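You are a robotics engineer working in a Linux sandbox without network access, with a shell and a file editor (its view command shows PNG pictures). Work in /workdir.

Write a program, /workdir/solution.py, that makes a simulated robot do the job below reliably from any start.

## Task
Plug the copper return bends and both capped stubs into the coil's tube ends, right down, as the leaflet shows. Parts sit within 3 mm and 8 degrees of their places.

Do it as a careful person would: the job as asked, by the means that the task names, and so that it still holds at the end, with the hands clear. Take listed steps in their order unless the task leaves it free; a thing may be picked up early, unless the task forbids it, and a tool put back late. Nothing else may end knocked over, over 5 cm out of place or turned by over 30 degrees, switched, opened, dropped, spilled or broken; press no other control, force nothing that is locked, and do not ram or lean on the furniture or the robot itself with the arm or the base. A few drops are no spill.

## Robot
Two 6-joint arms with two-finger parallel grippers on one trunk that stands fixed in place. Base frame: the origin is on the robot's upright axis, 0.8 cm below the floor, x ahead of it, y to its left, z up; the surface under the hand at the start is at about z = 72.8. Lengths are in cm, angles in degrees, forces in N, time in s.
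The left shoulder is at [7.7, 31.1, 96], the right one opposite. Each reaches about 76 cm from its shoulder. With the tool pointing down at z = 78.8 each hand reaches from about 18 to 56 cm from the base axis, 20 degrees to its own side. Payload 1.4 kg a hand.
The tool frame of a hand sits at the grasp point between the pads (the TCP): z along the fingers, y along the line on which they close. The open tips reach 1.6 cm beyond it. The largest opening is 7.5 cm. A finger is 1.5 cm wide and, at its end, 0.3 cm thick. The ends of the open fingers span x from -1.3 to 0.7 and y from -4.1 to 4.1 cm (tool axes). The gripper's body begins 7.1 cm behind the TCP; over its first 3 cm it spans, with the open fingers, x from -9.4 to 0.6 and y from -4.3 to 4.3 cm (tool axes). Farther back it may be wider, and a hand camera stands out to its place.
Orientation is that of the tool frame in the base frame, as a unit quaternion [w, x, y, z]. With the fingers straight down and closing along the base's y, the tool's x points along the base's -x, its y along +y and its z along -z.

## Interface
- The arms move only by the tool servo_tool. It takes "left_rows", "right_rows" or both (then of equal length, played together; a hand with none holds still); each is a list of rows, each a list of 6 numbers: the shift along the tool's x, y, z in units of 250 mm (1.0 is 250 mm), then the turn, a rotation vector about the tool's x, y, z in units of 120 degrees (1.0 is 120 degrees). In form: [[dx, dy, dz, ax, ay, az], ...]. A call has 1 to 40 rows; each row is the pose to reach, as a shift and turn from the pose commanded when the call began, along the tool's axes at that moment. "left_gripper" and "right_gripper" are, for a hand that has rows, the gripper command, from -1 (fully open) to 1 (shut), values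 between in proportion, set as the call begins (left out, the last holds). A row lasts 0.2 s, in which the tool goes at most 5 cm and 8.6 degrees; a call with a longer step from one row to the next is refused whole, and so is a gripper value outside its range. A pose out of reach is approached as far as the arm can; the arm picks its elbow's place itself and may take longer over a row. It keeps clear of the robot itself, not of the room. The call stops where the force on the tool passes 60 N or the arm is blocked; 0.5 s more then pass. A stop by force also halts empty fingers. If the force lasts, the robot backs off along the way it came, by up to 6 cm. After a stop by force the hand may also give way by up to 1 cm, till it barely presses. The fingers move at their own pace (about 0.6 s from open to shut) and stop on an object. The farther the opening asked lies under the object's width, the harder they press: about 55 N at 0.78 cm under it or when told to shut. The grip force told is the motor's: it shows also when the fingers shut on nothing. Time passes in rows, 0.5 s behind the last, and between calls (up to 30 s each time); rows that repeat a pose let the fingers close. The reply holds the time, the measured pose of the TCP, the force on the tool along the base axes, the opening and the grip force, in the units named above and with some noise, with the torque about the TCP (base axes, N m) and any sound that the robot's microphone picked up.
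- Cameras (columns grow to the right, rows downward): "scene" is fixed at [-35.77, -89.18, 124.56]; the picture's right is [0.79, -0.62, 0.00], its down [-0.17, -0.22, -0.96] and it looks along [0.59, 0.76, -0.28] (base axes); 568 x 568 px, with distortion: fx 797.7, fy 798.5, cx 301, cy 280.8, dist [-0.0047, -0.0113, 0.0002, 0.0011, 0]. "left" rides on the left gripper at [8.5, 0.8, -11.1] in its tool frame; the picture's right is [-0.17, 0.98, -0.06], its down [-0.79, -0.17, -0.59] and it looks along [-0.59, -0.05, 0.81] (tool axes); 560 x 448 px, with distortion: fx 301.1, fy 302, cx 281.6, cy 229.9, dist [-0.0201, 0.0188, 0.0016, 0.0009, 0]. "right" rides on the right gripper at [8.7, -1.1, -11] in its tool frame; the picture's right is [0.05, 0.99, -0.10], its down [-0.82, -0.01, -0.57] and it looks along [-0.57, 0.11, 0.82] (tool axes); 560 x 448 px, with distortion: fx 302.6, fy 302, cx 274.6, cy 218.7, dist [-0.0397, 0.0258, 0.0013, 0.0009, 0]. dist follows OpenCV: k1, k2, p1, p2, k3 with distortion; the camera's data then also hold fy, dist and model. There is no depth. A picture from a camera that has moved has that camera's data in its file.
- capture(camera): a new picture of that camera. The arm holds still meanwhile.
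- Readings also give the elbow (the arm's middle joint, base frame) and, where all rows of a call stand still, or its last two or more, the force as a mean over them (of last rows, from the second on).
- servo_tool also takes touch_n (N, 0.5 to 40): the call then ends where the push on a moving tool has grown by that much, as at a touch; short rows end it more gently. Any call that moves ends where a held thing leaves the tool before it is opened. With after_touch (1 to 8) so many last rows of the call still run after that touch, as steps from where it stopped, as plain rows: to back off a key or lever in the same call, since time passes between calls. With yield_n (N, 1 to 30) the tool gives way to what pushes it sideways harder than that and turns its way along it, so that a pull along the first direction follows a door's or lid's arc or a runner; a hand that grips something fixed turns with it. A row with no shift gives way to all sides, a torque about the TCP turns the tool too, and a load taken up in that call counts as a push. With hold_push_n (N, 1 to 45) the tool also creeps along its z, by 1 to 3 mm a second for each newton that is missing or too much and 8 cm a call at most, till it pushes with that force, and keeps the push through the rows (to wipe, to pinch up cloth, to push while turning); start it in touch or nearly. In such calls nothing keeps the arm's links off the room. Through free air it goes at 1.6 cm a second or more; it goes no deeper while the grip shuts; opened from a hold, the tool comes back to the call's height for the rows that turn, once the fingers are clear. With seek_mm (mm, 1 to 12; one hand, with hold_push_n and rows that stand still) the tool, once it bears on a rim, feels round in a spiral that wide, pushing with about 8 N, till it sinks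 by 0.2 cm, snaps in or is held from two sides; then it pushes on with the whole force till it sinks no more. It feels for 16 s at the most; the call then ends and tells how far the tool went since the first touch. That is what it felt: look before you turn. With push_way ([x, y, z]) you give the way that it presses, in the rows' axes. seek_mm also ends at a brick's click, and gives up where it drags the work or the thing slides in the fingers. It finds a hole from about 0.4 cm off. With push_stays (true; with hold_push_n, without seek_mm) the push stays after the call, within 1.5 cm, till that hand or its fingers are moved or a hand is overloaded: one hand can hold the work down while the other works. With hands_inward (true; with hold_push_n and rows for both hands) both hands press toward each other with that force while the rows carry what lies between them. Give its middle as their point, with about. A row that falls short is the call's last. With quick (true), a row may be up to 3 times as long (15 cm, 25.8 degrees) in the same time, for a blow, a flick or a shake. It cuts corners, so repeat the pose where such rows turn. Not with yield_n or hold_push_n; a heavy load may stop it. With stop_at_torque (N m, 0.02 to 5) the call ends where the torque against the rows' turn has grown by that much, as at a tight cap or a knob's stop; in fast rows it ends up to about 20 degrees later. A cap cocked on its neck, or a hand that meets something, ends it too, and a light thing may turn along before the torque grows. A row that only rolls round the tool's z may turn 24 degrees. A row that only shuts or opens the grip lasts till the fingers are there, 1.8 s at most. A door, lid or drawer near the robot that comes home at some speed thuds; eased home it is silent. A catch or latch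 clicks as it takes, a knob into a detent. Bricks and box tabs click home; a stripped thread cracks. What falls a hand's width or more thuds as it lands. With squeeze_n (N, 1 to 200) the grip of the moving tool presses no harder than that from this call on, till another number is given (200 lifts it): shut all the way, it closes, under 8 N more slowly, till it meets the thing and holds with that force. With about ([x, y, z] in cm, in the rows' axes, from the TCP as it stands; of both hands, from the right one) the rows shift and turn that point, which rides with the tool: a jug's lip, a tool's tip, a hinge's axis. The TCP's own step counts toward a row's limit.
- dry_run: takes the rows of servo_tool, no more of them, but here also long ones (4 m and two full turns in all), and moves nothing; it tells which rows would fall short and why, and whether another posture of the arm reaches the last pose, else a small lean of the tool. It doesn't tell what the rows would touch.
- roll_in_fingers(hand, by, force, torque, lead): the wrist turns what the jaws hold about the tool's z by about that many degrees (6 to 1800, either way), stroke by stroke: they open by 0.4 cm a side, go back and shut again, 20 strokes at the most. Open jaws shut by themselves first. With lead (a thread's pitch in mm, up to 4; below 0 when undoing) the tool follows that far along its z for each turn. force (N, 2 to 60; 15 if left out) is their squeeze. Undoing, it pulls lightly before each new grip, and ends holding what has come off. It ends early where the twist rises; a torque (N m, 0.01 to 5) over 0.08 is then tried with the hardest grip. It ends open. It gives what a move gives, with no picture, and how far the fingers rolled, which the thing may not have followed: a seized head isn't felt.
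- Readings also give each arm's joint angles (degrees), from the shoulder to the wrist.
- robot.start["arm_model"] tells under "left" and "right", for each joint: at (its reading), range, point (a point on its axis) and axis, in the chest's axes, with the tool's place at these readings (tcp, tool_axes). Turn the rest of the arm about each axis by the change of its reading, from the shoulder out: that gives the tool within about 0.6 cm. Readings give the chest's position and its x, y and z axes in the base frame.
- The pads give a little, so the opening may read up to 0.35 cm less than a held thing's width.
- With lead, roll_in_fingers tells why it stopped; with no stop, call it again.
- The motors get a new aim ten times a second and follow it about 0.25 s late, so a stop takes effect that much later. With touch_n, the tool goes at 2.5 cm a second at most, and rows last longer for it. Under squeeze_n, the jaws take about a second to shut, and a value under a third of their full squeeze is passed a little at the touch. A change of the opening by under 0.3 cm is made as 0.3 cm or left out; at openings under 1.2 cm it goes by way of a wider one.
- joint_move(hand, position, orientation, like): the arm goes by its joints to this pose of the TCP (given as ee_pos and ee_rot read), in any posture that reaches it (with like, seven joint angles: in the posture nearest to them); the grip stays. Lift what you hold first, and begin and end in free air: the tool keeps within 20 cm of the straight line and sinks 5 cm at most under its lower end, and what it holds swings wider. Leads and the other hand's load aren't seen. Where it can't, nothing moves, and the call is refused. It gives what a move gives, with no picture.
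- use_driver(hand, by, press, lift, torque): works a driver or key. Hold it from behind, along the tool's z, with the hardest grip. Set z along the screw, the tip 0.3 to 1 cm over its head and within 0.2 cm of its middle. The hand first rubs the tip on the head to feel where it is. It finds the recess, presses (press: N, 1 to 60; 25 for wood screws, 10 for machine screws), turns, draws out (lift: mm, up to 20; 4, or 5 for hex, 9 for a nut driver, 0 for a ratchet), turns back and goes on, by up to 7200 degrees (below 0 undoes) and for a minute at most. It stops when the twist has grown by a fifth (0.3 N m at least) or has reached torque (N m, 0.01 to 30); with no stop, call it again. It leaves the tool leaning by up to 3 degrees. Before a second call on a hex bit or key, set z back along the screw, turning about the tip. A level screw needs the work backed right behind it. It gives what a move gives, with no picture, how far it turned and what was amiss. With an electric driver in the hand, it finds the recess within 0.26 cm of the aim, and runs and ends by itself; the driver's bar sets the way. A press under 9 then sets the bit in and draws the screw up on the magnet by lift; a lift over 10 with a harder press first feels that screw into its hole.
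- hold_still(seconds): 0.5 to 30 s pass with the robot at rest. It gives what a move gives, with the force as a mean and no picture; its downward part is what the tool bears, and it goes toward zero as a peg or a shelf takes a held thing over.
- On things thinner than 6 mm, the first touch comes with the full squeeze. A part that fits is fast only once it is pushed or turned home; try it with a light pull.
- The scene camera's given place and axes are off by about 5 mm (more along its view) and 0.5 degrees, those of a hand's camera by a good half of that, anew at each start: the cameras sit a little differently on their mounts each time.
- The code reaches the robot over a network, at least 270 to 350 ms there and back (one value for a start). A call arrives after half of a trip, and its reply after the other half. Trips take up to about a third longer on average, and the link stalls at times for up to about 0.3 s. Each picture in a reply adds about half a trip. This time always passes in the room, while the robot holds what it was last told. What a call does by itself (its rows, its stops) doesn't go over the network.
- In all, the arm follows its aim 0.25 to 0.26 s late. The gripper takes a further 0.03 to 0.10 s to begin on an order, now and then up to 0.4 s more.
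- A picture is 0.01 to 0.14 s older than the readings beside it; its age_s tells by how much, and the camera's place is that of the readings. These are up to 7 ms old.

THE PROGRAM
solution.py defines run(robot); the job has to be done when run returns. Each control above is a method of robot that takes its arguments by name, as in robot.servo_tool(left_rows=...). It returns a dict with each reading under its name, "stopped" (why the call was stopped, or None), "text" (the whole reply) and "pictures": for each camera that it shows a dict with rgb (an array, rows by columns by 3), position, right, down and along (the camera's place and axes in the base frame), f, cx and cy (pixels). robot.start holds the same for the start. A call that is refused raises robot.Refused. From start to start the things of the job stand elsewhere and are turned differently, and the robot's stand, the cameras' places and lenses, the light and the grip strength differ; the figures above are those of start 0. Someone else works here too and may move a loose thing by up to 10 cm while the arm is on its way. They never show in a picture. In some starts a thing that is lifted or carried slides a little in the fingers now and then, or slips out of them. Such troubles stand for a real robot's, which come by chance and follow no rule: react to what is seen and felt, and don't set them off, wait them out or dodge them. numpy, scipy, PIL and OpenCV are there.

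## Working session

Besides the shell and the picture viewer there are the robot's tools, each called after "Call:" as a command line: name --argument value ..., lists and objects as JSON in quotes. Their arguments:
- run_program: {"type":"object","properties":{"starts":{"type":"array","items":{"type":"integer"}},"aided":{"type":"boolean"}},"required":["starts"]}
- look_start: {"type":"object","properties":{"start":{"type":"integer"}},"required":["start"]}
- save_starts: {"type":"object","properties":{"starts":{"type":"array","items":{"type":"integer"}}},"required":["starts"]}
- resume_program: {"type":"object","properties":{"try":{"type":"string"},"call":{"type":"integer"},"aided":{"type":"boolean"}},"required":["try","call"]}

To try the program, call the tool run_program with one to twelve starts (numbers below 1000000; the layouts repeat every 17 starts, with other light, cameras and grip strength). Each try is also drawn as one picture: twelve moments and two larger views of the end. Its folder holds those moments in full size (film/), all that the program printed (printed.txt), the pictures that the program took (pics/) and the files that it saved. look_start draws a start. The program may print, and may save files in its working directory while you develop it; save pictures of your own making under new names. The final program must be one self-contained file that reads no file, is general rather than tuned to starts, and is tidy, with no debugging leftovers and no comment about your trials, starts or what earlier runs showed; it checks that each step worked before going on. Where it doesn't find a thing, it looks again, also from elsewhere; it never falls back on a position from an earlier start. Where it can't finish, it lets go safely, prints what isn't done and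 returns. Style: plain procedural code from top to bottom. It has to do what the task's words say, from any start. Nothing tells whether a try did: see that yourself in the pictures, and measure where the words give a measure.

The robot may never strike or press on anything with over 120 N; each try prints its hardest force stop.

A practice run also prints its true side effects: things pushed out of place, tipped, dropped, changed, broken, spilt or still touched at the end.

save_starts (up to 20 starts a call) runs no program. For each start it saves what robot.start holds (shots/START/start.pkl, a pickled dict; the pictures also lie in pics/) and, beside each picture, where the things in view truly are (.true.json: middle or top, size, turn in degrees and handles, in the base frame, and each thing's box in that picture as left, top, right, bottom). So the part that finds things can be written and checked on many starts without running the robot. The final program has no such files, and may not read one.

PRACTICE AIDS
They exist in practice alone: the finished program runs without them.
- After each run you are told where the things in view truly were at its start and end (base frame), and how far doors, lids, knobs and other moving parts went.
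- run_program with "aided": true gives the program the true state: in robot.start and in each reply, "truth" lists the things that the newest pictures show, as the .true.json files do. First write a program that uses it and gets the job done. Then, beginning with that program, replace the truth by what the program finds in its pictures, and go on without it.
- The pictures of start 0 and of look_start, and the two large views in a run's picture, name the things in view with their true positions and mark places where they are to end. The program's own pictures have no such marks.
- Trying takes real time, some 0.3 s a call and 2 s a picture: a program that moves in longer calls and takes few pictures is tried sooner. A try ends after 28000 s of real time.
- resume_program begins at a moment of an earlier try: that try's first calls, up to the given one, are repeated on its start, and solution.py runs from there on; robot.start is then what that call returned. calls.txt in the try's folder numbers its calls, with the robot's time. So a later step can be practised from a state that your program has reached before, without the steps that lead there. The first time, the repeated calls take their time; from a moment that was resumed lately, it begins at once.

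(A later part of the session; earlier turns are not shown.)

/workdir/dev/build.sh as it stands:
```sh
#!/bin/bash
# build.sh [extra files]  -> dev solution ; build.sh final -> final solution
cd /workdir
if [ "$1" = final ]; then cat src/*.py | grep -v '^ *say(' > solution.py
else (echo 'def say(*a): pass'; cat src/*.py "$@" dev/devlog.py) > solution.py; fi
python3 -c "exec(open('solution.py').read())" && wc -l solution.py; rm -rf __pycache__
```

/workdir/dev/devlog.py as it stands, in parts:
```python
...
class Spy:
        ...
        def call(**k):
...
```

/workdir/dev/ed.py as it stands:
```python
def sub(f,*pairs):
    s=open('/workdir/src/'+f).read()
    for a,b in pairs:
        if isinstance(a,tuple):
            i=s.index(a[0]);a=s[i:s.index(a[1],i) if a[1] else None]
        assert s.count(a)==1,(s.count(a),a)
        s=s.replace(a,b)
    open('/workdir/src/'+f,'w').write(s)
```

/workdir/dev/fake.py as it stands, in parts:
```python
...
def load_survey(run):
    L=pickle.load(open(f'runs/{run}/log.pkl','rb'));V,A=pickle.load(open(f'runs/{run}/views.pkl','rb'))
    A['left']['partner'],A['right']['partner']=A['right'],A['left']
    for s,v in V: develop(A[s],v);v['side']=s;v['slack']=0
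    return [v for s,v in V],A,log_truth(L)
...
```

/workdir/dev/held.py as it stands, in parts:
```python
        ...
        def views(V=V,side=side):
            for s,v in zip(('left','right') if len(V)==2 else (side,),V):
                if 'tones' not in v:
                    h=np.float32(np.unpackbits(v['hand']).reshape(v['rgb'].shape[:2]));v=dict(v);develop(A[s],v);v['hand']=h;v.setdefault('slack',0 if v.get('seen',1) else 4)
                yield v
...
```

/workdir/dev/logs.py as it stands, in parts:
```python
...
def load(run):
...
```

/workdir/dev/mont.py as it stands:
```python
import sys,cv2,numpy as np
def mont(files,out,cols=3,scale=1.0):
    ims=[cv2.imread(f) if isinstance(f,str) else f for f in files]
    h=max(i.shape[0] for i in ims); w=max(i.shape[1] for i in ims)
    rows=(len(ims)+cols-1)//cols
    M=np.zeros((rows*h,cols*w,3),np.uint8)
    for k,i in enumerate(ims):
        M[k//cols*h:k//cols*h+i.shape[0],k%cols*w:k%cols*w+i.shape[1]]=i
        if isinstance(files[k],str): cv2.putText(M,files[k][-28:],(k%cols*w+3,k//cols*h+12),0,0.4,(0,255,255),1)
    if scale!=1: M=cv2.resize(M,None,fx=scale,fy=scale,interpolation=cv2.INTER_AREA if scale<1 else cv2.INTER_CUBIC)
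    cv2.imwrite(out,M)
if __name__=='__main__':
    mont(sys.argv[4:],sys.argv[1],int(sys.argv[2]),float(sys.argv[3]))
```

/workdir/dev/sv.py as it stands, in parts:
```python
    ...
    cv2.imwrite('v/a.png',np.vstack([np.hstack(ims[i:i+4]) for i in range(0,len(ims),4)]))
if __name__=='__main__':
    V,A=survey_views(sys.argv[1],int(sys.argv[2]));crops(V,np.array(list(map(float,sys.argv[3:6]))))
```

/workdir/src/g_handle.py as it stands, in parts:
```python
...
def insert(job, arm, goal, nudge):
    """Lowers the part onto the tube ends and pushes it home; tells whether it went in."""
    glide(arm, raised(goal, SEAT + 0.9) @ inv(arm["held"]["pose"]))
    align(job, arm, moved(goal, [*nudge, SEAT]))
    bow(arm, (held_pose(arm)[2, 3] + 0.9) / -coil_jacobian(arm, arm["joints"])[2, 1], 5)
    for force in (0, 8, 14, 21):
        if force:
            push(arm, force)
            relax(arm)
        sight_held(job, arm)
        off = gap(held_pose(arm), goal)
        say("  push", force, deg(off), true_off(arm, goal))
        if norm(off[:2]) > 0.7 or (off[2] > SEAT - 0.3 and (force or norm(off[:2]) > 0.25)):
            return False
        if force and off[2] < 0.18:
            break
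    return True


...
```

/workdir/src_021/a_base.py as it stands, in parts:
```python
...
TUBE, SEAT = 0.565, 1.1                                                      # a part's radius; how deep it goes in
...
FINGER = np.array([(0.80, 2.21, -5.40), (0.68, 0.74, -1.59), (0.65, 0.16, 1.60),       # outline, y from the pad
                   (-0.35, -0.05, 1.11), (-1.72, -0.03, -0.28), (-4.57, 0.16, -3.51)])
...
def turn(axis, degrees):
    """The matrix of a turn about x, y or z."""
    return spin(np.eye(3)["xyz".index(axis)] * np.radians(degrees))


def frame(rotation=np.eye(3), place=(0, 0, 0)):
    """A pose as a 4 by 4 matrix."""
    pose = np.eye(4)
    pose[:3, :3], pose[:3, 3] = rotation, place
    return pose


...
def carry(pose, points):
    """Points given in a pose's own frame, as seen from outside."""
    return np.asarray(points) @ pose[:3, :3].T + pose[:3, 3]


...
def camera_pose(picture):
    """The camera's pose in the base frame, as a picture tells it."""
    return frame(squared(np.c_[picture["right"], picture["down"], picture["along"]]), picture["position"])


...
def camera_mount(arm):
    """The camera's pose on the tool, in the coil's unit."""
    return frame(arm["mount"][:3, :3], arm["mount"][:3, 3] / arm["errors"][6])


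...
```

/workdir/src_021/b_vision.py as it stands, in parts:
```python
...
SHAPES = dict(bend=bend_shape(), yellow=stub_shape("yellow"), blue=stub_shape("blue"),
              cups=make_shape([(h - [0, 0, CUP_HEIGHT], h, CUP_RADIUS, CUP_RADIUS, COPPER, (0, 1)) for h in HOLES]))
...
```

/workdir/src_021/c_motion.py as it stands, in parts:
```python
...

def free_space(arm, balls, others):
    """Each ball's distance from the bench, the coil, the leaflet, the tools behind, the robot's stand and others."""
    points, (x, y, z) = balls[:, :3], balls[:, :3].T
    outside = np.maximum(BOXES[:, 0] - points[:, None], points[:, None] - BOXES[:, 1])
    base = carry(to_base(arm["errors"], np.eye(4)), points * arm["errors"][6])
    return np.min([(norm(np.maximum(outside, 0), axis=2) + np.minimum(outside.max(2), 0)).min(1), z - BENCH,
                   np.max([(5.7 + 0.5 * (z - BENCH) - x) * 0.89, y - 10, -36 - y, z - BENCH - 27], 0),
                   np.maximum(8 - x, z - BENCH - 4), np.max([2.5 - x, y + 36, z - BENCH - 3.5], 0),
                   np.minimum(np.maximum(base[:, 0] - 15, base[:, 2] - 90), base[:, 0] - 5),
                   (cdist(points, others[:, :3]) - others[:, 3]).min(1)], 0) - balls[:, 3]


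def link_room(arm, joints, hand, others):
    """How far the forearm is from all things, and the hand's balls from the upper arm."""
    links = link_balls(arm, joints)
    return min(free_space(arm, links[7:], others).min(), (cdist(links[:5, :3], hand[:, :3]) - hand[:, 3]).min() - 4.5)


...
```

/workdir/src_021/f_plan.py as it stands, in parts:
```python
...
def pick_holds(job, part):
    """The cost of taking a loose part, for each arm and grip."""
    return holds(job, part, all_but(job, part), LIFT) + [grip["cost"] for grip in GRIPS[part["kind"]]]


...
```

View /workdir/v/a.png

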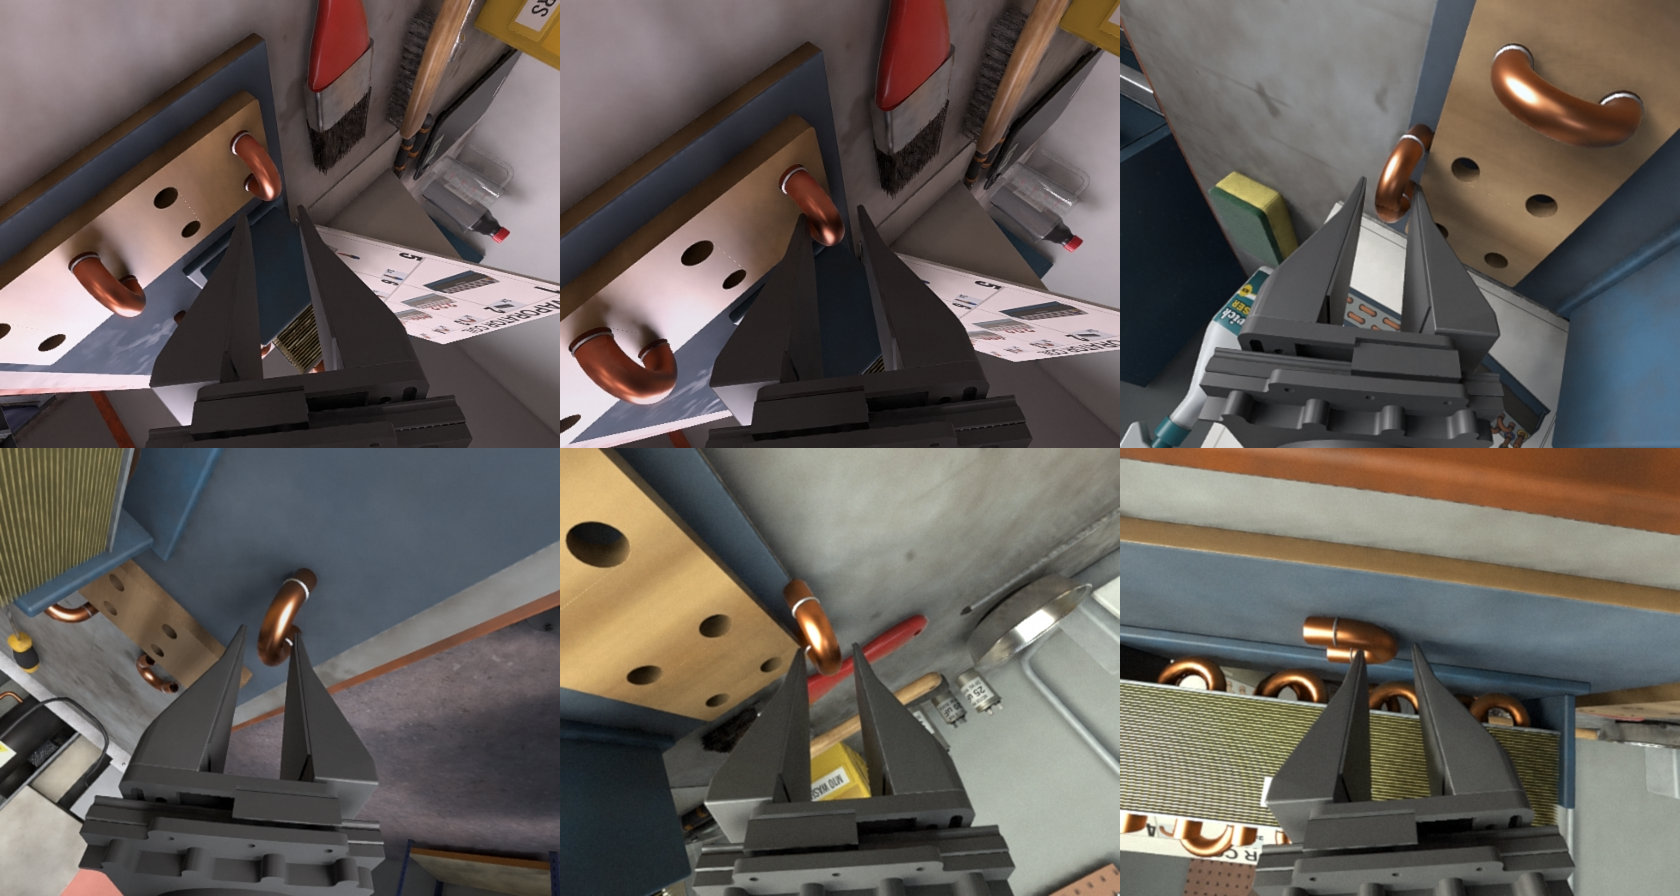

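```bash
cd /workdir && rm -rf runs/022_start{109,110,111,112,116,117,118}/pics; for f in $(grep -l "slipped" runs/01[234568]_*/note.txt runs/020_*/note.txt); do echo "== $f"; grep "PLAN\|SETBACK the part sl\|\] grip \|pull\|left the tool" $f | grep -B4 "SETBACK" | cut -c1-140; done; dev/build.sh
```

```text
== runs/014_start14/note.txt
[426] grip 1.04 [ 0.05 -0.02  0.09  0.01  0.14  0.07]
[452] PLAN 2 bend right [  2. -23. -12.] 1.00 (-24, 27, 0, np.float64(1.2)) 1.22 1.43
[464] grip 1.16 [-0.1  -0.06  0.07 -0.32 -0.23 -0.1 ]
[465] TEXT stopped in row 7 (right hand): the held thing left the tool; the commanded pose is now the measured one []
[467] SETBACK the part slipped out of the fingers
== runs/015_start0/note.txt
[472] grip 0.00 [ 0.31 -0.73 -0.5   1.76  1.65  0.04]
[508] PLAN 4 bend left [ -9.  15. -12.] -0.00 (79, 27, -22, np.float64(0.4)) 4.32 2.52
[519] grip 1.23 [ 0.28  0.12  0.35 -0.59  0.06  0.32]
[521] TEXT stopped in row 5 (left hand): the held thing left the tool; the commanded pose is now the measured one []
[523] SETBACK the part slipped out of the fingers
== runs/015_start9/note.txt
[78] grip 1.17 [ 0.21 -0.01 -0.03  0.1   0.24 -0.24]
[109] PLAN 1 bend right [  2. -23. -12.] 1.00 (-24, 27, 0, np.float64(1.2)) 1.23 1.09
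[122] grip 1.15 [-0.   -0.01  0.02 -0.45 -0.35 -0.7 ]
[131] TEXT stopped in row 18 (right hand): the held thing left the tool; the commanded pose is now the measured one []
[133] SETBACK the part slipped out of the fingers
== runs/016_start26/note.txt
[228] PLAN 2 bend right [-10. -15. -13.] 1.00 (-24, 27, 0, np.float64(1.2)) 0.90 0.87
[240] grip 1.03 [-0.04  0.14  0.07  0.39  0.11  0.66]
[242] pull [0.78 0.73] 1.50
[251] TEXT stopped in row 12 (right hand): the held thing left the tool; the commanded pose is now the measured one ['heard: thud']
[253] SETBACK the part slipped out of the fingers
== runs/018_start38/note.txt
[349] PLAN 6 bend left [-11.  17. -12.] 1.00 (0, 42, 0, np.float64(1.4)) 0.88 1.30
[361] grip 1.10 [ 0.05 -0.15  0.07 -0.04 -0.21 -0.24]
[363] pull [1.   0.94] 1.50
[365] TEXT stopped in row 11 (left hand): the held thing left the tool; the commanded pose is now the measured one ['heard: thud']
[367] SETBACK the part slipped out of the fingers
== runs/020_start104/note.txt
[75] PLAN 0 bend left [ -7.  23. -12.] 1.00 (24, 12, 0, 1.3) 1.17 1.06
[86] grip 1.16 [ 0.12  0.01  0.11 -0.01  0.12 -0.19]
[90] pull [0.27 0.3  0.39 0.89] 1.50
[91] TEXT stopped in row 1 (left hand): the held thing left the tool; the commanded pose is now the measured one []
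[93] SETBACK the part slipped out of the fingers
== runs/020_start107/note.txt
[211] PLAN 3 bend left [ -2.  23. -12.] 1.00 (-24, -3, 0, 1.5) 1.06 1.49
[223] grip 1.19 [-0.13 -0.06  0.02 -0.16  0.22 -0.07]
[227] pull [0.19 0.4  0.31 1.01] 1.50
[228] TEXT stopped in row 1 (left hand): the held thing left the tool; the commanded pose is now the measured one []
[230] SETBACK the part slipped out of the fingers
1921 solution.py
```

Call:
run_program --starts '[113,115]' --aided true

```text
start 113: the program ran to its end; ended at 878 s after 486 calls; force stops 0; side effects: none; picture: runs/023_start113/film.png
truly, at the start (base frame, cm): return bend middle [50.2, 9.0, 75.0], turned 81.0 degrees; return bend middle [52.7, 24.2, 75.0], turned 84.0 degrees; return bend middle [57.6, 23.6, 75.0], turned 84.0 degrees; return bend middle [62.4, 23.1, 75.0], turned 84.0 degrees; return bend middle [49.4, -18.9, 75.0], turned 165.0 degrees; return bend middle [49.5, -31.9, 72.8], turned 13.0 degrees; return bend middle [57.2, -24.7, 75.0], turned 84.0 degrees; yellow capped inlet stub middle [42.9, -15.7, 76.7], turned -33.0 degrees; blue capped outlet stub middle [37.9, -22.7, 75.8], turned 102.0 degrees
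truly, at the end (base frame, cm): return bend middle [55.0, -6.8, 86.8], turned 84.0 degrees; return bend middle [55.8, 0.6, 86.8], turned 83.0 degrees; return bend middle [59.7, 5.8, 86.8], turned 84.0 degrees; return bend middle [58.9, -1.6, 86.8], turned 84.0 degrees; return bend middle [56.0, -13.6, 86.8], turned 144.0 degrees; return bend middle [56.7, 8.0, 86.8], turned 84.0 degrees; return bend middle [58.1, -9.1, 86.8], turned 84.0 degrees; yellow capped inlet stub middle [57.3, 13.6, 88.6], turned 10.0 degrees; blue capped outlet stub middle [60.3, 11.4, 88.6], turned 143.0 degrees; sponge middle [61.8, -47.3, 73.8]
truly, parts that move: degreaser spray trigger turns from 0 (shut) to 20 (open) degrees: -0 at the start, -0 to -0 on the way, -0 at the end; long nose pliers handle turns from 0 (shut) to 35 (open) degrees: 0 at the start, 0 to 0 on the way, 0 at the end
9 of 9 parts are in place.
calls 487 real 1143 cpu 116

start 115: the program ran to its end; ended at 1586 s after 921 calls; force stops 0; side effects: none; picture: runs/023_start115/film.png
truly, at the start (base frame, cm): return bend middle [44.8, 12.9, 74.6], turned 114.0 degrees; return bend middle [50.9, 34.0, 72.4], turned -26.0 degrees; return bend middle [55.6, 23.6, 74.6], turned 85.0 degrees; return bend middle [60.0, 28.2, 74.6], turned 161.0 degrees; return bend middle [46.3, -24.7, 74.6], turned 85.0 degrees; return bend middle [52.8, -29.9, 74.6], turned 177.0 degrees; return bend middle [56.3, -25.6, 74.6], turned 85.0 degrees; yellow capped inlet stub middle [39.2, -19.7, 76.4], turned 90.0 degrees; blue capped outlet stub middle [41.2, -26.6, 76.4], turned 97.0 degrees
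truly, at the end (base frame, cm): return bend middle [55.1, 7.7, 86.7], turned 85.0 degrees; return bend middle [53.7, -7.5, 86.7], turned -95.0 degrees; return bend middle [58.2, 5.5, 86.7], turned 85.0 degrees; return bend middle [54.4, 0.1, 86.7], turned 85.0 degrees; return bend middle [54.8, -14.3, 86.7], turned -35.0 degrees; return bend middle [56.8, -9.7, 86.7], turned -95.0 degrees; return bend middle [57.5, -2.1, 86.7], turned 85.0 degrees; yellow capped inlet stub middle [55.6, 13.4, 88.5], turned 116.0 degrees; blue capped outlet stub middle [58.7, 11.2, 88.5], turned 113.0 degrees
truly, parts that move: degreaser spray trigger turns from 0 (shut) to 20 (open) degrees: -0 at the start, -0 to -0 on the way, -0 at the end; long nose pliers handle turns from 0 (shut) to 35 (open) degrees: -0 at the start, -0 to -0 on the way, -0 at the end
Setback with 6 parts in: the part would not go in.
Setback with 6 parts in: the part would not go in.
9 of 9 parts are in place.
calls 922 real 2122 cpu 168
```

```bash
cd /workdir && grep "PLAN\|SETBACK\|PUT\|errors" runs/023_start115/note.txt | cut -c1-230; awk '/PLAN 6/{f=1} f' runs/023_start115/note.txt | grep -v "trim\|\] part " | head -70 | dev/sq | cut -c1-150
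```

```text
[19] errors left 9 [57.21 -1.1  86.05 -0.16  0.43 -5.29  1.06 -0.58 -0.55 -3.16 -0.5  -1.24  0.09  0.04  0.35  0.61  0.76  0.64] True [ 0.09  0.29 -0.28]
[42] errors right 9 [55.78 -0.3  85.81  0.13  0.28 -4.32  1.06 -0.81  0.29 -0.96 -0.86  4.82  0.08  0.06  0.12  0.68  0.83  0.58] True [ 0.3   0.58 -0.3 ]
[75] PLAN 0 bend left [ -2.  23. -12.] 1.00 (36, 12, 0, 1.2) 1.33 1.08
[125] PLAN 1 bend right [  2. -23. -12.] 1.00 (-24, 27, 0, 1.2) 1.37 1.21
[196] PLAN 2 bend right [ -1. -27. -12.] 1.00 (-24, 12, 0, 1.3) 1.18 1.24
[246] PLAN 3 bend left [-12.  12. -12.] 1.00 (24, 12, 0, 1.3) 0.90 1.28
[282] PLAN 4 bend left [  1.  28. -12.] 1.00 (24, 27, 0, 1.2) 0.86 1.23
[328] PLAN 5 bend left [ -8.  31. -13.] -0.00 (90, 12, 0, 0.5) 1.58 2.61
[372] PLAN 6 bend right [ -7. -23. -12.] 1.00 (0, 42, 0, 1.4) 1.71 1.16
[526] SETBACK the part would not go in
[527] PUT [ -9.03 -11.44 -12.5 ] 1.00
[573] PLAN 6 bend right [ -9. -12. -12.] 1.00 (0, 42, 0, 1.4) 1.22 1.16
[725] SETBACK the part would not go in
[726] PUT [ -9.02 -13.42 -12.5 ] 1.00
[772] PLAN 6 bend right [ -9. -14. -12.] 1.00 (24, 27, 0, 1.2) 1.42 0.80
[815] PLAN 7 blue left [-12. -25. -12.] 1.00 (0, 48, 0, 1.4) 5.58 0.70
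[857] PLAN 8 yellow left [-14. -19. -12.] 1.00 (0, 40, 0, 1.4) 1.57 0.76
[372] PLAN 6 bend right [-7. -23. -12.] 1.00 (0, 42, 0, 1.4) 1.71 1.16
[383] near 0 [.23 .04 -.01]
[385] grip 1.12 [.26 .01 -.01 .02 .59 -.25]
[387] pull [.68 .87] 1.50
[392] track left -.09 -.13 -.10 .74 False
[394] held [-.02 .03 .23 .2 -.51 -2.12] .94 [(.73, 189), (.82, 122)]
[397] held [.07 -.03 -.01 . -.42 -.28] .94 [(.73, 190), (.9, 128)]
[397] off [-.17 -.14 -.] [.85 .16 -.53]
[400] held [.03 -.01 -.02 .35 .04 -.24] .91 [(.73, 190), (.86, 135)]
[400] off [.05 -.01 -.01] [.88 .69 -.97]
[403] held [.05 -.04 . -.62 -.36 -.01] .86 [(.75, 183), (.88, 131)]
[403] push 0 [.05 -.11 .87 -.71 -.23 -.5] TRUE [.06 .04 .76] 1
[407] held [-.01 . .01 -.08 .05 .08] .88 [(.74, 183), (.89, 130)]
[407] push 8 [.04 -.1 .87 -.8 -.22 -.44] TRUE [.06 .04 .76] 1
[409] pull [.95 .81] 1.50
[412] track left .06 -.11 .03 .76 False
[414] held [-.05 .03 -.02 -.1 1.2 .46] .94 [(.75, 138), (.82, 148)]
[417] held [.02 . .01 .68 -.71 -.46] .92 [(.71, 132), (.88, 132)]
[417] off [-.09 . -.01] [.78 .76 -.57]
[420] held [.01 -.01 . -.15 . .11] .93 [(.76, 131), (.89, 128)]
[420] push 0 [-.08 -.04 .9 .02 .33 -.15] TRUE [-.04 .13 .85] 1
[424] held [.02 -.02 . -.33 -.19 .03] .93 [(.77, 128), (.85, 131)]
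[424] push 8 [-.01 -.08 .86 -.42 .04 -.29] TRUE [-.03 .03 .76] 1
[426] pull [.86 1.08] 1.50
[429] track left .10 -.18 .10 .75 False
[431] held [. -.01 -.05 -.06 1.02 .13] .93 [(.73, 139), (.8, 142)]
[434] held [.02 . .01 .44 -.63 -.3] .93 [(.73, 132), (.85, 128)]
[434] off [-.22 -.14 -.01] [.73 .45 -.51]
[437] held [-.02 .01 . .15 .11 .17] .89 [(.71, 139), (.88, 134)]
[437] off [-.01 .02 -.01] [.75 1.01 -.94]
[440] held [. -.02 .01 -.47 -.09 -.18] .88 [(.73, 135), (.89, 126)]
[440] push 0 [.04 -.1 .84 -.35 .07 -.54] TRUE [.06 .04 .76] 1
[444] held [.03 -.01 -.01 -.08 -.11 -.05] .87 [(.76, 131), (.9, 126)]
[444] push 8 [.07 -.11 .84 -.43 -.07 -.59] TRUE [.06 .04 .76] 1
[446] pull [1.05 1.23] 1.50
[449] track left .05 -.20 -.03 .75 False
[451] held [-.05 .02 -. -.3 .67 .43] .93 [(.74, 137), (.81, 145)]
[454] held [.03 -. -. .76 -.55 -.48] .91 [(.75, 132), (.85, 133)]
[454] off [.03 -.09 -.01] [.74 .76 -.55]
[460] held [.01 -.01 .02 -.09 -.38 -.09] .91 [(.77, 133), (.83, 132)]
[460] off [-.03 -.12 -.01] [.71 .69 -.63]
[465] held [-. . -.01 .03 .2 -.] .89 [(.74, 133), (.85, 131)]
[465] off [-.02 .1 -.01] [.69 1.18 -.49]
[470] held [-.02 .01 -. .15 .11 .04] .90 [(.76, 133), (.83, 131)]
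[470] off [. -.03 -.] [.72 .85 -.44]
[473] held [-. -.01 . -.38 .15 .12] .87 [(.73, 132), (.86, 129)]
[473] push 0 [-.03 -.07 .86 -.19 .36 -.17] TRUE [-.03 .03 .85] 1
[477] held [.01 -.01 . -.29 -.05 .12] .89 [(.73, 130), (.89, 125)]
[477] push 8 [-.01 -.09 .86 -.38 .15 -.04] TRUE [-.03 .03 .85] 1
[479] pull [.8 1.13] 1.50
[482] track left .07 -.16 .00 .74 False
[484] held [-.04 .02 .02 -.16 -.08 .18] .95 [(.72, 138), (.82, 141)]
[487] held [.03 . -. .65 -.27 -.3] .93 [(.73, 135), (.9, 134)]
[487] off [-.19 -.19 -.01] [.99 .66 -.22]
[490] held [-. .01 -.02 .11 .21 .13] .90 [(.74, 138), (.86, 136)]
[490] off [. .01 -.] [.97 1.16 -.52]
[493] held [.03 -.01 -.01 .23 -.12 -.04] .93 [(.74, 133), (.9, 127)]
[493] push 0 [.02 .15 1.09 .78 .29 -.19] TRUE [.04 .23 1.04] 1
[497] held [.01 -.01 -. -.03 -.13 -.07] .94 [(.72, 133), (.89, 127)]
[497] push 8 [.05 .14 1.08 .76 .21 -.22] TRUE [.04 .23 1.04] 1
[498] pull [1.11] 1.50
[501] track left .07 -.20 -.02 .71 False
[503] held [-.05 -.01 -.01 -1.05 1.03 .37] .93 [(.7, 138), (.8, 137)]
[506] held [.04 -. .01 .64 -.78 -.44] .90 [(.74, 133), (.88, 129)]
[506] off [-.11 .2 -.01] [.63 .92 -.42]
[509] held [-. . . .1 -.22 -.04] .92 [(.74, 136), (.88, 129)]
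[509] off [-.04 -.09 -.01] [.72 .19 -1.03]
[513] held [-.01 .01 . .11 .06 .19] .90 [(.7, 134), (.85, 132)]
[513] off [-.01 .12 -.] [.71 .74 -1.02]
[517] held [.01 -.01 .01 -.19 -.4 -.16] .94 [(.73, 133), (.86, 129)]
```

```bash
cd /workdir && python3 - <<'E'
import re,glob,numpy as np,collections
def seqs(f):
    S=[];cur=None
    for l in open(f):
        m=re.search(r'push (\d+) \[([^\]]*)\]',l)
        if m:
            F=int(m[1]);v=np.array(m[2].split(),float)
            if F==0: cur=[];S.append(cur)
            if cur is not None: cur.append((F,v))
    return S
for s in seqs('runs/023_start115/note.txt'):
    print(' | '.join(f'{F}: xy {np.hypot(*v[:2]):.2f} z {v[2]:.2f}' for F,v in s))
print()
H=collections.Counter();need=collections.Counter();per={}
for f in sorted(glob.glob('runs/01[689]_*/note.txt')+glob.glob('runs/02[01]_*/note.txt')):
    for s in seqs(f):
        ok=s[-1][1][2]<0.3
        H[(round(s[0][1][2]*20)/20,ok)]+=1
        if ok: need[s[-1][0]]+=1
        per.setdefault(f.split('/')[1][4:].replace('start',''),[]).append(str(s[-1][0]) if ok else 'X%.2f'%s[-1][1][2])
for z in sorted({k[0] for k in H}): print(z,H[(z,True)],H[(z,False)],end=' ; ')
print();print(need)
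for k,v in per.items():
    if any(x!='8' for x in v): print(k,' '.join(v))
E
```

```text
0: xy 0.07 z 0.96 | 8: xy 0.06 z 0.01
0: xy 0.05 z 0.83 | 8: xy 0.12 z 0.82
0: xy 0.02 z 0.53 | 8: xy 0.05 z 0.04
0: xy 0.07 z 0.47 | 8: xy 0.08 z 0.03
0: xy 0.08 z 0.34 | 8: xy 0.12 z 0.03
0: xy 0.09 z 0.76 | 8: xy 0.06 z 0.76 | 14: xy 0.05 z -0.02
0: xy 0.10 z 0.54 | 8: xy 0.11 z 0.02
0: xy 0.12 z 0.87 | 8: xy 0.11 z 0.87
0: xy 0.09 z 0.90 | 8: xy 0.08 z 0.86
0: xy 0.11 z 0.84 | 8: xy 0.13 z 0.84
0: xy 0.08 z 0.86 | 8: xy 0.09 z 0.86
0: xy 0.15 z 1.09 | 8: xy 0.15 z 1.08
0: xy 0.14 z 0.86 | 8: xy 0.11 z 0.86
0: xy 0.06 z 0.85 | 8: xy 0.06 z 0.86
0: xy 0.04 z 0.83 | 8: xy 0.04 z 0.82
0: xy 0.13 z 0.88 | 8: xy 0.09 z 0.81
0: xy 0.22 z 1.09 | 8: xy 0.22 z 1.07
0: xy 0.24 z 1.07 | 8: xy 0.23 z 1.26
0: xy 0.20 z 0.98 | 8: xy 0.09 z 0.82
0: xy 0.01 z 0.79 | 8: xy 0.01 z 0.78 | 14: xy 0.02 z -0.02
0: xy 0.07 z 0.33 | 8: xy 0.05 z -0.00
0: xy 0.08 z 0.07 | 8: xy 0.08 z -0.03

0.0 8 0 ; 0.05 4 0 ; 0.1 10 0 ; 0.15 17 0 ; 0.2 20 0 ; 0.25 19 0 ; 0.3 31 0 ; 0.35 26 0 ; 0.4 25 1 ; 0.45 25 0 ; 0.5 31 0 ; 0.55 25 0 ; 0.6 13 1 ; 0.65 13 0 ; 0.7 1 0 ; 0.75 9 0 ; 0.8 33 1 ; 0.85 37 10 ; 0.9 15 11 ; 0.95 10 2 ; 1.0 1 2 ; 1.05 3 2 ; 1.1 5 2 ; 1.15 1 0 ; 1.2 1 0 ; 1.25 0 1 ; 1.65 0 1 ; 
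Counter({8: 347, 14: 32, 21: 4})
18 8 8 8 14 8 8 8
19 8 8 8 8 8 8 21 8 8
20 8 8 8 8 8 8 14 8 8
22 8 8 8 8 8 14 8 8 8
26 8 8 8 8 8 X0.85 8 8 8 8
27 8 X0.87 8 8 8 8 X1.39 8 8 8 8
28 8 8 8 8 8 14 8 8 8
31 8 8 X0.32 14 14 14 8 8 8
34 8 14 8 8 8 8 8 8 8 8
35 8 14 14 8 8 8 14 8 8
38 8 8 8 8 8 8 14 8 8
39 8 8 8 8 8 X0.38 8 8 8
42 8 8 8 8 14 8 8 8 8
44 8 8 8 14 8 14 X0.82 X0.87 14 8 8
50 8 8 8 8 8 X0.81 8 8 8 8
51 8 8 8 X1.12 8 14
54 8 8 8 8 14
56 X0.38 8 8 8 8 X0.82 X0.85 8 8
57 8 8 8 8 8 14
58 8 X0.94 8 8 8 8 X0.86 8 8 8 8
60 8 8 14 8 8 8 X0.82 X0.81 8 8 8
66 8 8 8 8 14
100 21 X0.32 8 8 8 8 8 8 8
101 21 8 14 8 X0.82 8 8 8 8 8
102 8 8 8 8 14 8 8 8 8
103 8 8 8 8 14 8 8 8 8
106 8 8 8 8 14 8 8 8 8
107 8 8 8 8 8 8 8 8 14
108 8 8 8 8 X0.89 X0.85 X0.88 X1.01 X0.91 14 8 8 8 8
70 8 8 8 8 X0.88 8 8 8
71 8 8 8 14 14 X0.83 8 8 8 8 8
73 8 8 8 8 X0.88 8 X0.84 8
74 8 8 21 8 X0.83 X0.80 8 8 8 8
76 8 8 8 14 8 8 8 8
77 8 8 8 8 X0.84 X0.81 8 8
80 8 8 8 8 14 8 8 8 8
82 8 8 8 8 8 8 14 8 8
84 8 X0.83 X0.83 X0.81 8 8 8 8 8 8 8 8
```

```bash
cd /workdir && python3 - <<'E'
import sys; sys.path.insert(0,'dev')
from ed import sub
sub('g_handle.py',
('''    for force in (0, 8, 14, 21):''','''    for force in (0, 8, 14, 21, 30):'''),
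('''        if norm(off[:2]) > 0.7 or (off[2] > SEAT - 0.3 and (force or norm(off[:2]) > 0.25)):
            return False
        if force and off[2] < 0.18:
            break
    return True
''','''        if norm(off[:2]) > (0.25 if off[2] > SEAT - 0.3 else 0.7) or (force and off[2] > SEAT - 0.1):
            return False                # it stands beside the tube ends or on their rims
        if force and off[2] < 0.18:
            break
    return off[2] < 0.5
'''))
E
python3 - <<'E'
import pickle,numpy as np
from scipy.spatial.transform import Rotation as R
np.set_printoptions(precision=1,suppress=True,linewidth=200)
for run in '014_start14 015_start0 015_start9 016_start26 018_start38 020_start104 020_start107'.split():
    L=pickle.load(open(f'/workdir/runs/{run}/log.pkl','rb'))
    for i,(n,k,r,t) in enumerate(L):
        if isinstance(r,dict) and r.get('stopped') and 'left the tool' in r['stopped']:
            s='left' if '(left' in r['stopped'] else 'right'
            w,x,y,z=r[s+'_ee_rot'];M=R.from_quat([x,y,z,w]).as_matrix()
            j=i
            while L[j-1][0]!='servo_tool' or L[j-1][2][s+'_finger_force']>5: j-=1
            g=next(q for q in range(j,i+1) if L[q][0]=='servo_tool' and L[q][2][s+'_finger_force']>5)
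            print(run,i,s,'tcp',np.array(r[s+'_ee_pos']),'z',M[:,2],'y',M[:,1],'gripped at',np.array(L[g][2][s+'_ee_pos']),'F',L[g][2][s+'_finger_force'],'open',[L[q][2][s+'_opening'] for q in range(g,i+1) if L[q][0]=='servo_tool'])
            def bends(a,b):
                o=[]
                for q in range(max(0,a),min(b,len(L))):
                    for t in (L[q][2].get('truth') or []) if isinstance(L[q][2],dict) else []:
                        if 'bend' in t['name'] and all(np.linalg.norm(np.array(t['centre'])-p)>.4 for p in o): o.append(np.array(t['centre']))
                return o
            B=bends(0,i-1);print('    new places',[p for p in bends(i+1,i+40) if all(np.linalg.norm(p-q)>.5 for q in B)])
E
```

```text
014_start14 465 right tcp [50.  -5.  78.3] z [ 0.3  0.5 -0.8] y [-0.9 -0.1 -0.4] gripped at [50.2 -4.7 76.6] F 52.9 open [1.16, 0.0]
    new places []
015_start0 521 left tcp [31.1 18.8 77.9] z [ 0.3  0.3 -0.9] y [-0.9  0.4 -0.2] gripped at [30.9 22.3 74.9] F 55.2 open [1.23, 1.23, 0.0]
    new places [array([33.2, 21.2, 74.3])]
015_start9 131 right tcp [ 47.1 -14.6  78.3] z [ 0.3  0.3 -0.9] y [-0.9  0.3 -0.2] gripped at [ 57.2 -26.9  76. ] F 57.0 open [1.15, 1.11, 1.08, 1.08, 1.08, 1.07, 0.0]
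    new places [array([ 49.1, -14.8,  72.8])]
016_start26 251 right tcp [ 44.7 -14.2  84.8] z [ 0.2  0.4 -0.9] y [-0.9  0.4 -0.1] gripped at [ 45.8 -17.4  76. ] F 56.6 open [1.03, 1.03, 1.03, 1.03, 1.03, 1.03, 1.03, 1.03, 0.0]
    new places [array([ 45.8, -11.5,  72.8])]
018_start38 365 left tcp [49.2 11.7 90.4] z [ 0.2 -0.8 -0.6] y [1.  0.2 0. ] gripped at [44.7 29.3 75.4] F 54.4 open [1.1, 1.1, 1.1, 1.1, 0.0]
    new places [array([48.4,  9. , 72.7])]
020_start104 91 left tcp [43.5 27.7 78.8] z [ 0.5 -0.1 -0.9] y [0.9 0.2 0.4] gripped at [41.5 27.6 75.6] F 50.8 open [1.16, 1.16, 1.16, 1.16, 1.1, 0.0]
    new places []
020_start107 228 left tcp [52.7 39.7 80.2] z [ 0.5 -0.1 -0.9] y [-0.9 -0.1 -0.5] gripped at [52.7 39.7 80.2] F 37.8 open [0.0]
    new places []
```

```bash
cd /workdir && cat > dev/pp.py <<'E'
# pp.py RUN call...: pictures of a final-build run by call number
import glob,os,cv2,numpy as np,json,sys
def caps(run):
    calls=[l.split() for l in open(f'runs/{run}/calls.txt')]
    c=[int(x[0]) for x in calls if x[3]=='capture']
    p=sorted([f for f in glob.glob(f'runs/{run}/pics/*.png') if not os.path.basename(f).startswith('000')],key=lambda f:int(os.path.basename(f).split('_')[0]))
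    return dict(zip(c,p))
def seeing(run,p,a,b):
    o=[]
    for c,f in caps(run).items():
        if a<=c<=b:
            j=json.load(open(f[:-3]+'json'));d=np.array(p)-j['position'];z=d@j['along']
            u,v=j['f']*(d@j['right'])/z+j['cx'],j['f']*(d@j['down'])/z+j['cy']
            if z>0 and 40<u<520 and 30<v<260: o.append((c,f))
    return o
def sheet(fs,w=3):
    ims=[cv2.putText(cv2.imread(f),str(c),(5,440),0,1,(0,255,255),2) for c,f in fs]
    while len(ims)%w: ims.append(ims[0]*0)
    cv2.imwrite('v/a.png',np.vstack([np.hstack(ims[i:i+w]) for i in range(0,len(ims),w)]))
if __name__=='__main__':
    C=caps(sys.argv[1]);sheet([(int(c),C[int(c)]) for c in sys.argv[2:]])
E
python3 - <<'E'
import sys;sys.path.insert(0,'dev')
from pp import *
a=seeing('022_start113',[71.8,22.5,74.5],132,190);print([c for c,f in a])
b=seeing('022_start115',[72.3,13.2,72.4],514,800);print([c for c,f in b])
sheet(a[:6])
E
```

```text
[136, 138, 141, 143, 157, 160, 164, 166, 170, 172, 176, 178, 180]
[517, 519, 522, 524, 536, 538, 541, 545, 551, 553, 564, 566, 568, 570, 579, 581, 583, 587, 590, 592, 594, 597, 607, 609, 613, 615, 618, 624, 628, 631, 635, 639, 644, 646, 648, 650, 661, 664, 668, 671, 674, 678, 682, 685, 687, 691, 693, 695, 707, 710, 714, 718, 720, 722, 735, 737, 739, 748, 750, 752, 756, 758, 760, 763, 765, 777, 779, 782, 786, 792, 794]
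```

View /workdir/v/a.png

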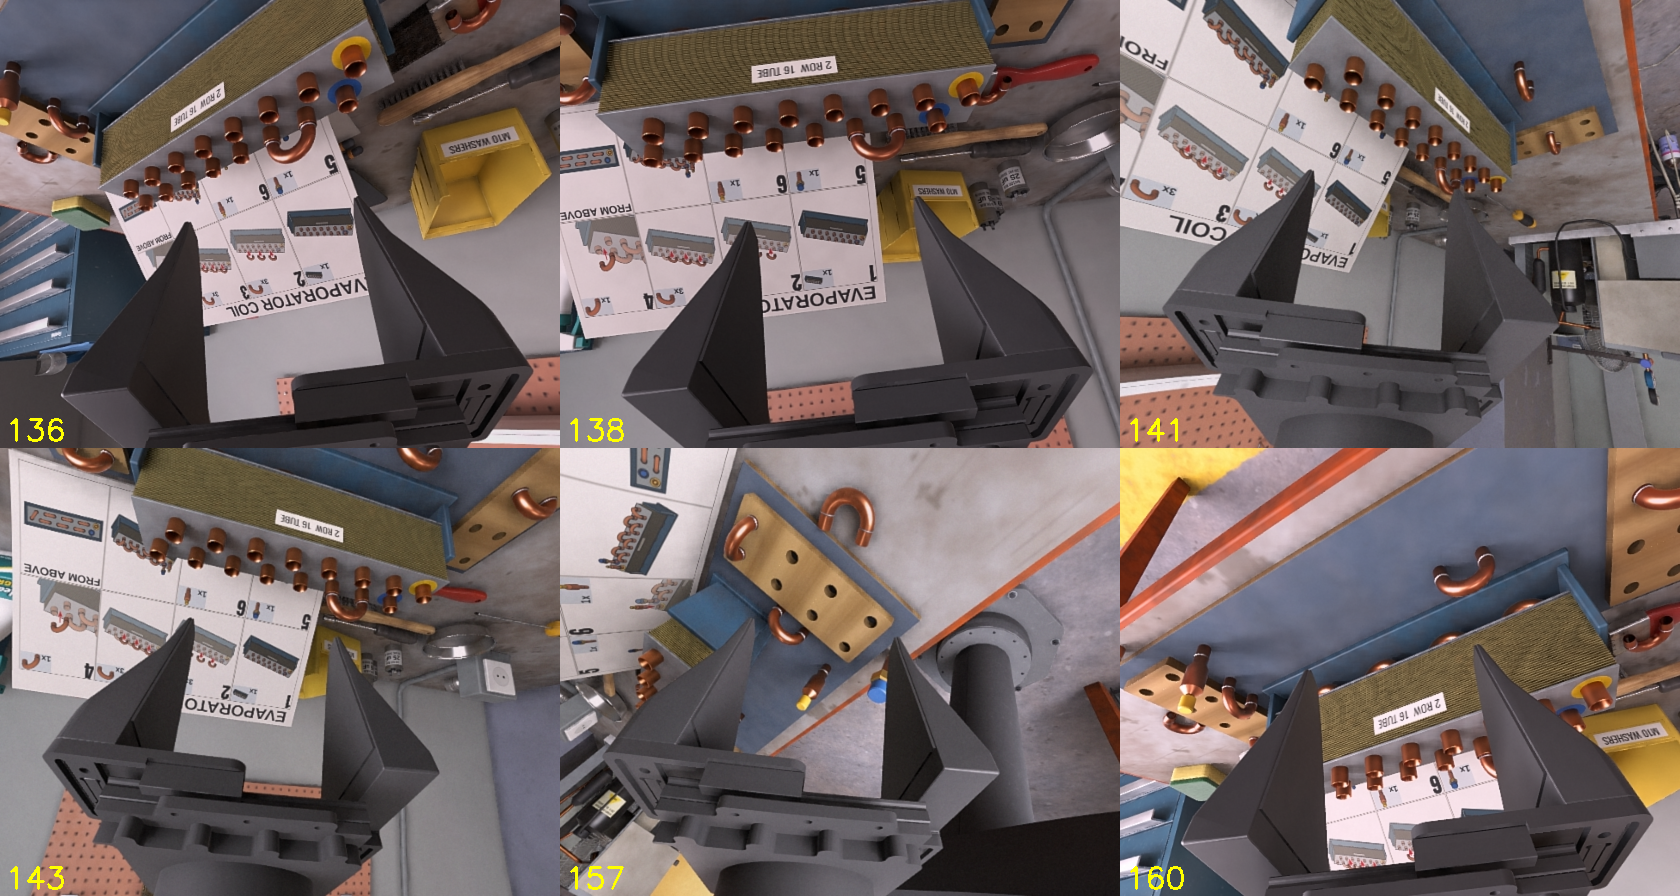

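```bash
cd /workdir && cat > dev/t60.py <<'E'
import sys,glob,re;sys.path.insert(0,'dev')
from fake import *
poly=np.float32(FINGER[:,[0,2]])
rows=[]
for d in sys.argv[1:]:
    try: K=pickle.load(open(d+'/kept.pkl','rb'));V,A=pickle.load(open(d+'/views.pkl','rb'))
    except Exception as e: continue
    N=open(d+'/note.txt').read().split('\n')
    plans=[(int(re.match(r'\[(\d+)\]',l)[1]),l) for l in N if 'PLAN' in l]+[(10**6,'')]
    for (c,l),(c2,_) in zip(plans,plans[1:]):
        side=l.split()[4];kind=l.split()[3];name=re.search(r'\((-?\d+), (-?\d+), (-?\d+)',l).groups()
        ks=[k for k in K if c<k[0]<c2 and k[1]=='held']
        if not ks: continue
        out=[]
        for k in (ks[min(1,len(ks)-1)],ks[-1]):
            v=k[3][side=='right'];tool=v['camera']@inv(camera_mount(A[side]))
            p=carry(inv(tool)@k[4],SHAPES[kind]['balls'][:,:3])
            out.append(max(cv2.pointPolygonTest(poly,(float(q[0]),float(q[2])),True) for q in p))
        print(d.split('/')[1],c,kind,*name,'%.2f %.2f'%tuple(out),flush=True)
    del K,V
E
OMP_NUM_THREADS=1 timeout 500 python3 dev/t60.py runs/018_* runs/019_* runs/020_* runs/021_* runs/023_* > /tmp/depth.txt; python3 - <<'E'
import numpy as np,collections
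G=collections.defaultdict(list)
for l in open('/tmp/depth.txt'):
    r,c,k,roll,pitch,along,a,b=l.split()
    G[(k,abs(int(roll)))].append(float(a))
for k in sorted(G): print(k,len(G[k]),np.percentile(G[k],[0,5,25,50,75,100]).round(2))
E
```

```text
('bend', 0) 84 [0.41 0.54 0.61 0.67 0.71 1.1 ]
('bend', 24) 118 [0.23 0.42 0.51 0.58 0.62 0.85]
('bend', 36) 27 [0.27 0.36 0.47 0.5  0.55 0.64]
('bend', 48) 1 [0.47 0.47 0.47 0.47 0.47 0.47]
('bend', 60) 1 [0.31 0.31 0.31 0.31 0.31 0.31]
('bend', 79) 19 [0.07 0.1  0.16 0.21 0.27 0.36]
('bend', 90) 19 [-0.16  0.22  0.31  0.36  0.42  0.54]
('blue', 0) 28 [-0.39  0.03  0.68  0.82  1.12  1.53]
('yellow', 0) 25 [0.34 0.42 0.69 1.15 1.22 1.51]
```

```bash
cd /workdir && dev/build.sh && sed -n 1,60p dev/fake.py | cut -c1-220; cat > dev/t61.py <<'E'
import sys,inspect;sys.path.insert(0,'dev')
import fake
from fake import *
src=open('src/c_motion.py').read();i=src.index('def free_space');j=src.index('def link_room')
exec(src[i:j].replace('np.maximum(8 - x,','np.maximum(20 - x,'),fake.__dict__)
for run,places in (('023_start113',[(11.6,24,-11.3)]),('023_start115',[(14,14.6,-12.8),(9.5,16,-12.8),(8,22,-12.8)]),('021_start73',[(9.5,16,-12.8),(14,14.6,-12.8),(11.6,24,-11.3),(6,8,-12.8),(5,0,-11.9)])):
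    V,A=pickle.load(open(f'runs/{run}/views.pkl','rb'));A['left']['partner'],A['right']['partner']=A['right'],A['left']
    print(run,A['left']['errors'][:3].round(1))
    for pl in places:
        out=[]
        for yaw in range(0,360,45):
            pose=frame(turn('z',yaw)@turn('y',90));pose[:3,3]=np.array(pl)-pose[:3,2]*1.85
            p=dict(kind='bend',pose=pose,doubt=0);job=dict(arms=[A['left'],A['right']],loose=[p],seated=[])
            h=pick_holds(job,p);out.append('%.0f'%h.min())
        print(' ',pl,out,flush=True)
E
OMP_NUM_THREADS=1 timeout 550 python3 dev/t61.py
```

```text
1921 solution.py
import pickle,sys,glob,os
import numpy as np,cv2
from mont import mont
np.set_printoptions(precision=2,suppress=True,linewidth=200)
def say(*a): pass
for _f in sorted(glob.glob('src/*.py')): exec(compile(open(_f).read(),_f,'exec'))
class Fake:
    Refused=Exception
    def __init__(s,L): s.start=L[0][2];s.L=L;s.i=0
    def capture(s,camera): return s.L[s.i][2]
def truth_parts(start):
    T={}
    for s in (start%17,start%17+17,start):
      for f in glob.glob(f'shots/{s}/pics/*.true.json'):
        for t in json.load(open(f))['things']: T[(t['name'],)+tuple(np.round(np.array(t['centre'])/3))]=t
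    return list(T.values())
import json
def say(*a): print(*['%.2f'%x if isinstance(x,float) else x for x in a])
def deg(g): return np.r_[g[:3],np.degrees(g[3:])]
def overlay(v,things,centre=None,half=60,z=4,full=False):
    if centre is None: centre=project(v,v['camera'],carry(things[0][1],[0,0,2 if things[0][0]=='bend' else 3.5]))
    x0,y0=np.int32(centre)-half
    if full: x0=y0=0
    im=cv2.warpAffine(v['rgb'][...,::-1],np.float32([[z,0,-x0*z],[0,z,-y0*z]]),(int(560*z),int(448*z)) if full else (int(2*half*z),)*2,flags=cv2.INTER_CUBIC)
    for k,(kind,P,*col) in enumerate(things):
        if 'hand' not in v: v['hand']=np.zeros(v['rgb'].shape[:2],np.float32)
        for p in silhouette(v,kind,inv(P)@v['camera'],0)[1]: cv2.circle(im,tuple(int(a) for a in np.round((p-[x0,y0])*z)),1,col[0] if col else (0,255,0),-1)
    return im
def replay_cmds(L):
    """yields (i, side, commands, joints before, joints after, reply)"""
    rb=Fake(L);A={s:make_arm(rb,s) for s in('left','right')}
    for i,(nm,k,r,t) in enumerate(L):
        if nm=='joint_move' and not isinstance(r,str): a=A[k['hand']];a['command']=a['joints'];note_reply(a,r)
        if nm!='servo_tool' or isinstance(r,str): continue
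        s='left' if 'left_rows' in k else 'right';a=A[s];T0=forward(a,a['command'])[0];C=[];q=a['command']
        for row in k[s+'_rows']:
            q=inverse(a,T0@moved(np.eye(4),np.array(row)*ROW_UNITS),q);C.append(q)
        b=a['joints'];c0=a['command'];a['command']=q
        for x in A.values(): note_reply(x,r)
        yield i,s,[c0]+C,b,a['joints'],r
        if r['stopped']:
            for x in A.values(): x['command']=x['joints']
def dry(logf='runs/009_start17/log.pkl'):
    L=pickle.load(open(logf,'rb'));rb=Fake(L);arms=[make_arm(rb,s) for s in('left','right')];arms[0]['partner'],arms[1]['partner']=arms[::-1]
    def send(arm,commands,opening=None):
        arm['joints']=arm['command']=commands[-1];arm['rows']=len(commands)
        if opening is not None: arm['opening']=max(opening,1.1)
    globals()['send']=send;globals()['snap']=lambda a:dict(camera=tool_pose(a)@camera_mount(a))
    return dict(arms=arms,loose=[],seated=[])
def load_survey(run):
    L=pickle.load(open(f'runs/{run}/log.pkl','rb'));V,A=pickle.load(open(f'runs/{run}/views.pkl','rb'))
    A['left']['partner'],A['right']['partner']=A['right'],A['left']
    for s,v in V: develop(A[s],v);v['side']=s;v['slack']=0
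    return [v for s,v in V],A,log_truth(L)
def log_truth(L):
    S={}
    for n,k,r,t in L[:66]:
        if not isinstance(r,str):
            for t in r.get('truth') or []: S[(t['name'],)+tuple(np.round(np.array(t['centre'])))]=t
    c=[t for t in S.values() if 'evap' in t['name']][0];sc=c['size'][0]/32.75
023_start113 [58.5 -0.7 86. ]
  (11.6, 24, -11.3) ['inf', '13', '23', '6', '3', '11', '13', '13']
023_start115 [57.2 -1.1 85.9]
  (14, 14.6, -12.8) ['inf', 'inf', 'inf', 'inf', 'inf', 'inf', 'inf', 'inf']
  (9.5, 16, -12.8) ['inf', 'inf', 'inf', 'inf', 'inf', 'inf', 'inf', 'inf']
  (8, 22, -12.8) ['9', '14', '14', '23', '11', '9', '10', 'inf']
021_start73 [55.1 17.2 85.1]
  (9.5, 16, -12.8) ['13', '16', '14', '15', '29', '27', 'inf', 'inf']
  (14, 14.6, -12.8) ['inf', 'inf', 'inf', '15', '23', '22', 'inf', 'inf']
  (11.6, 24, -11.3) ['9', '6', '6', '3', '4', '4', '6', '7']
  (6, 8, -12.8) ['inf', 'inf', 'inf', 'inf', 'inf', 'inf', 'inf', 'inf']
  (5, 0, -11.9) ['inf', 'inf', 'inf', 'inf', 'inf', 'inf', 'inf', 'inf']
```

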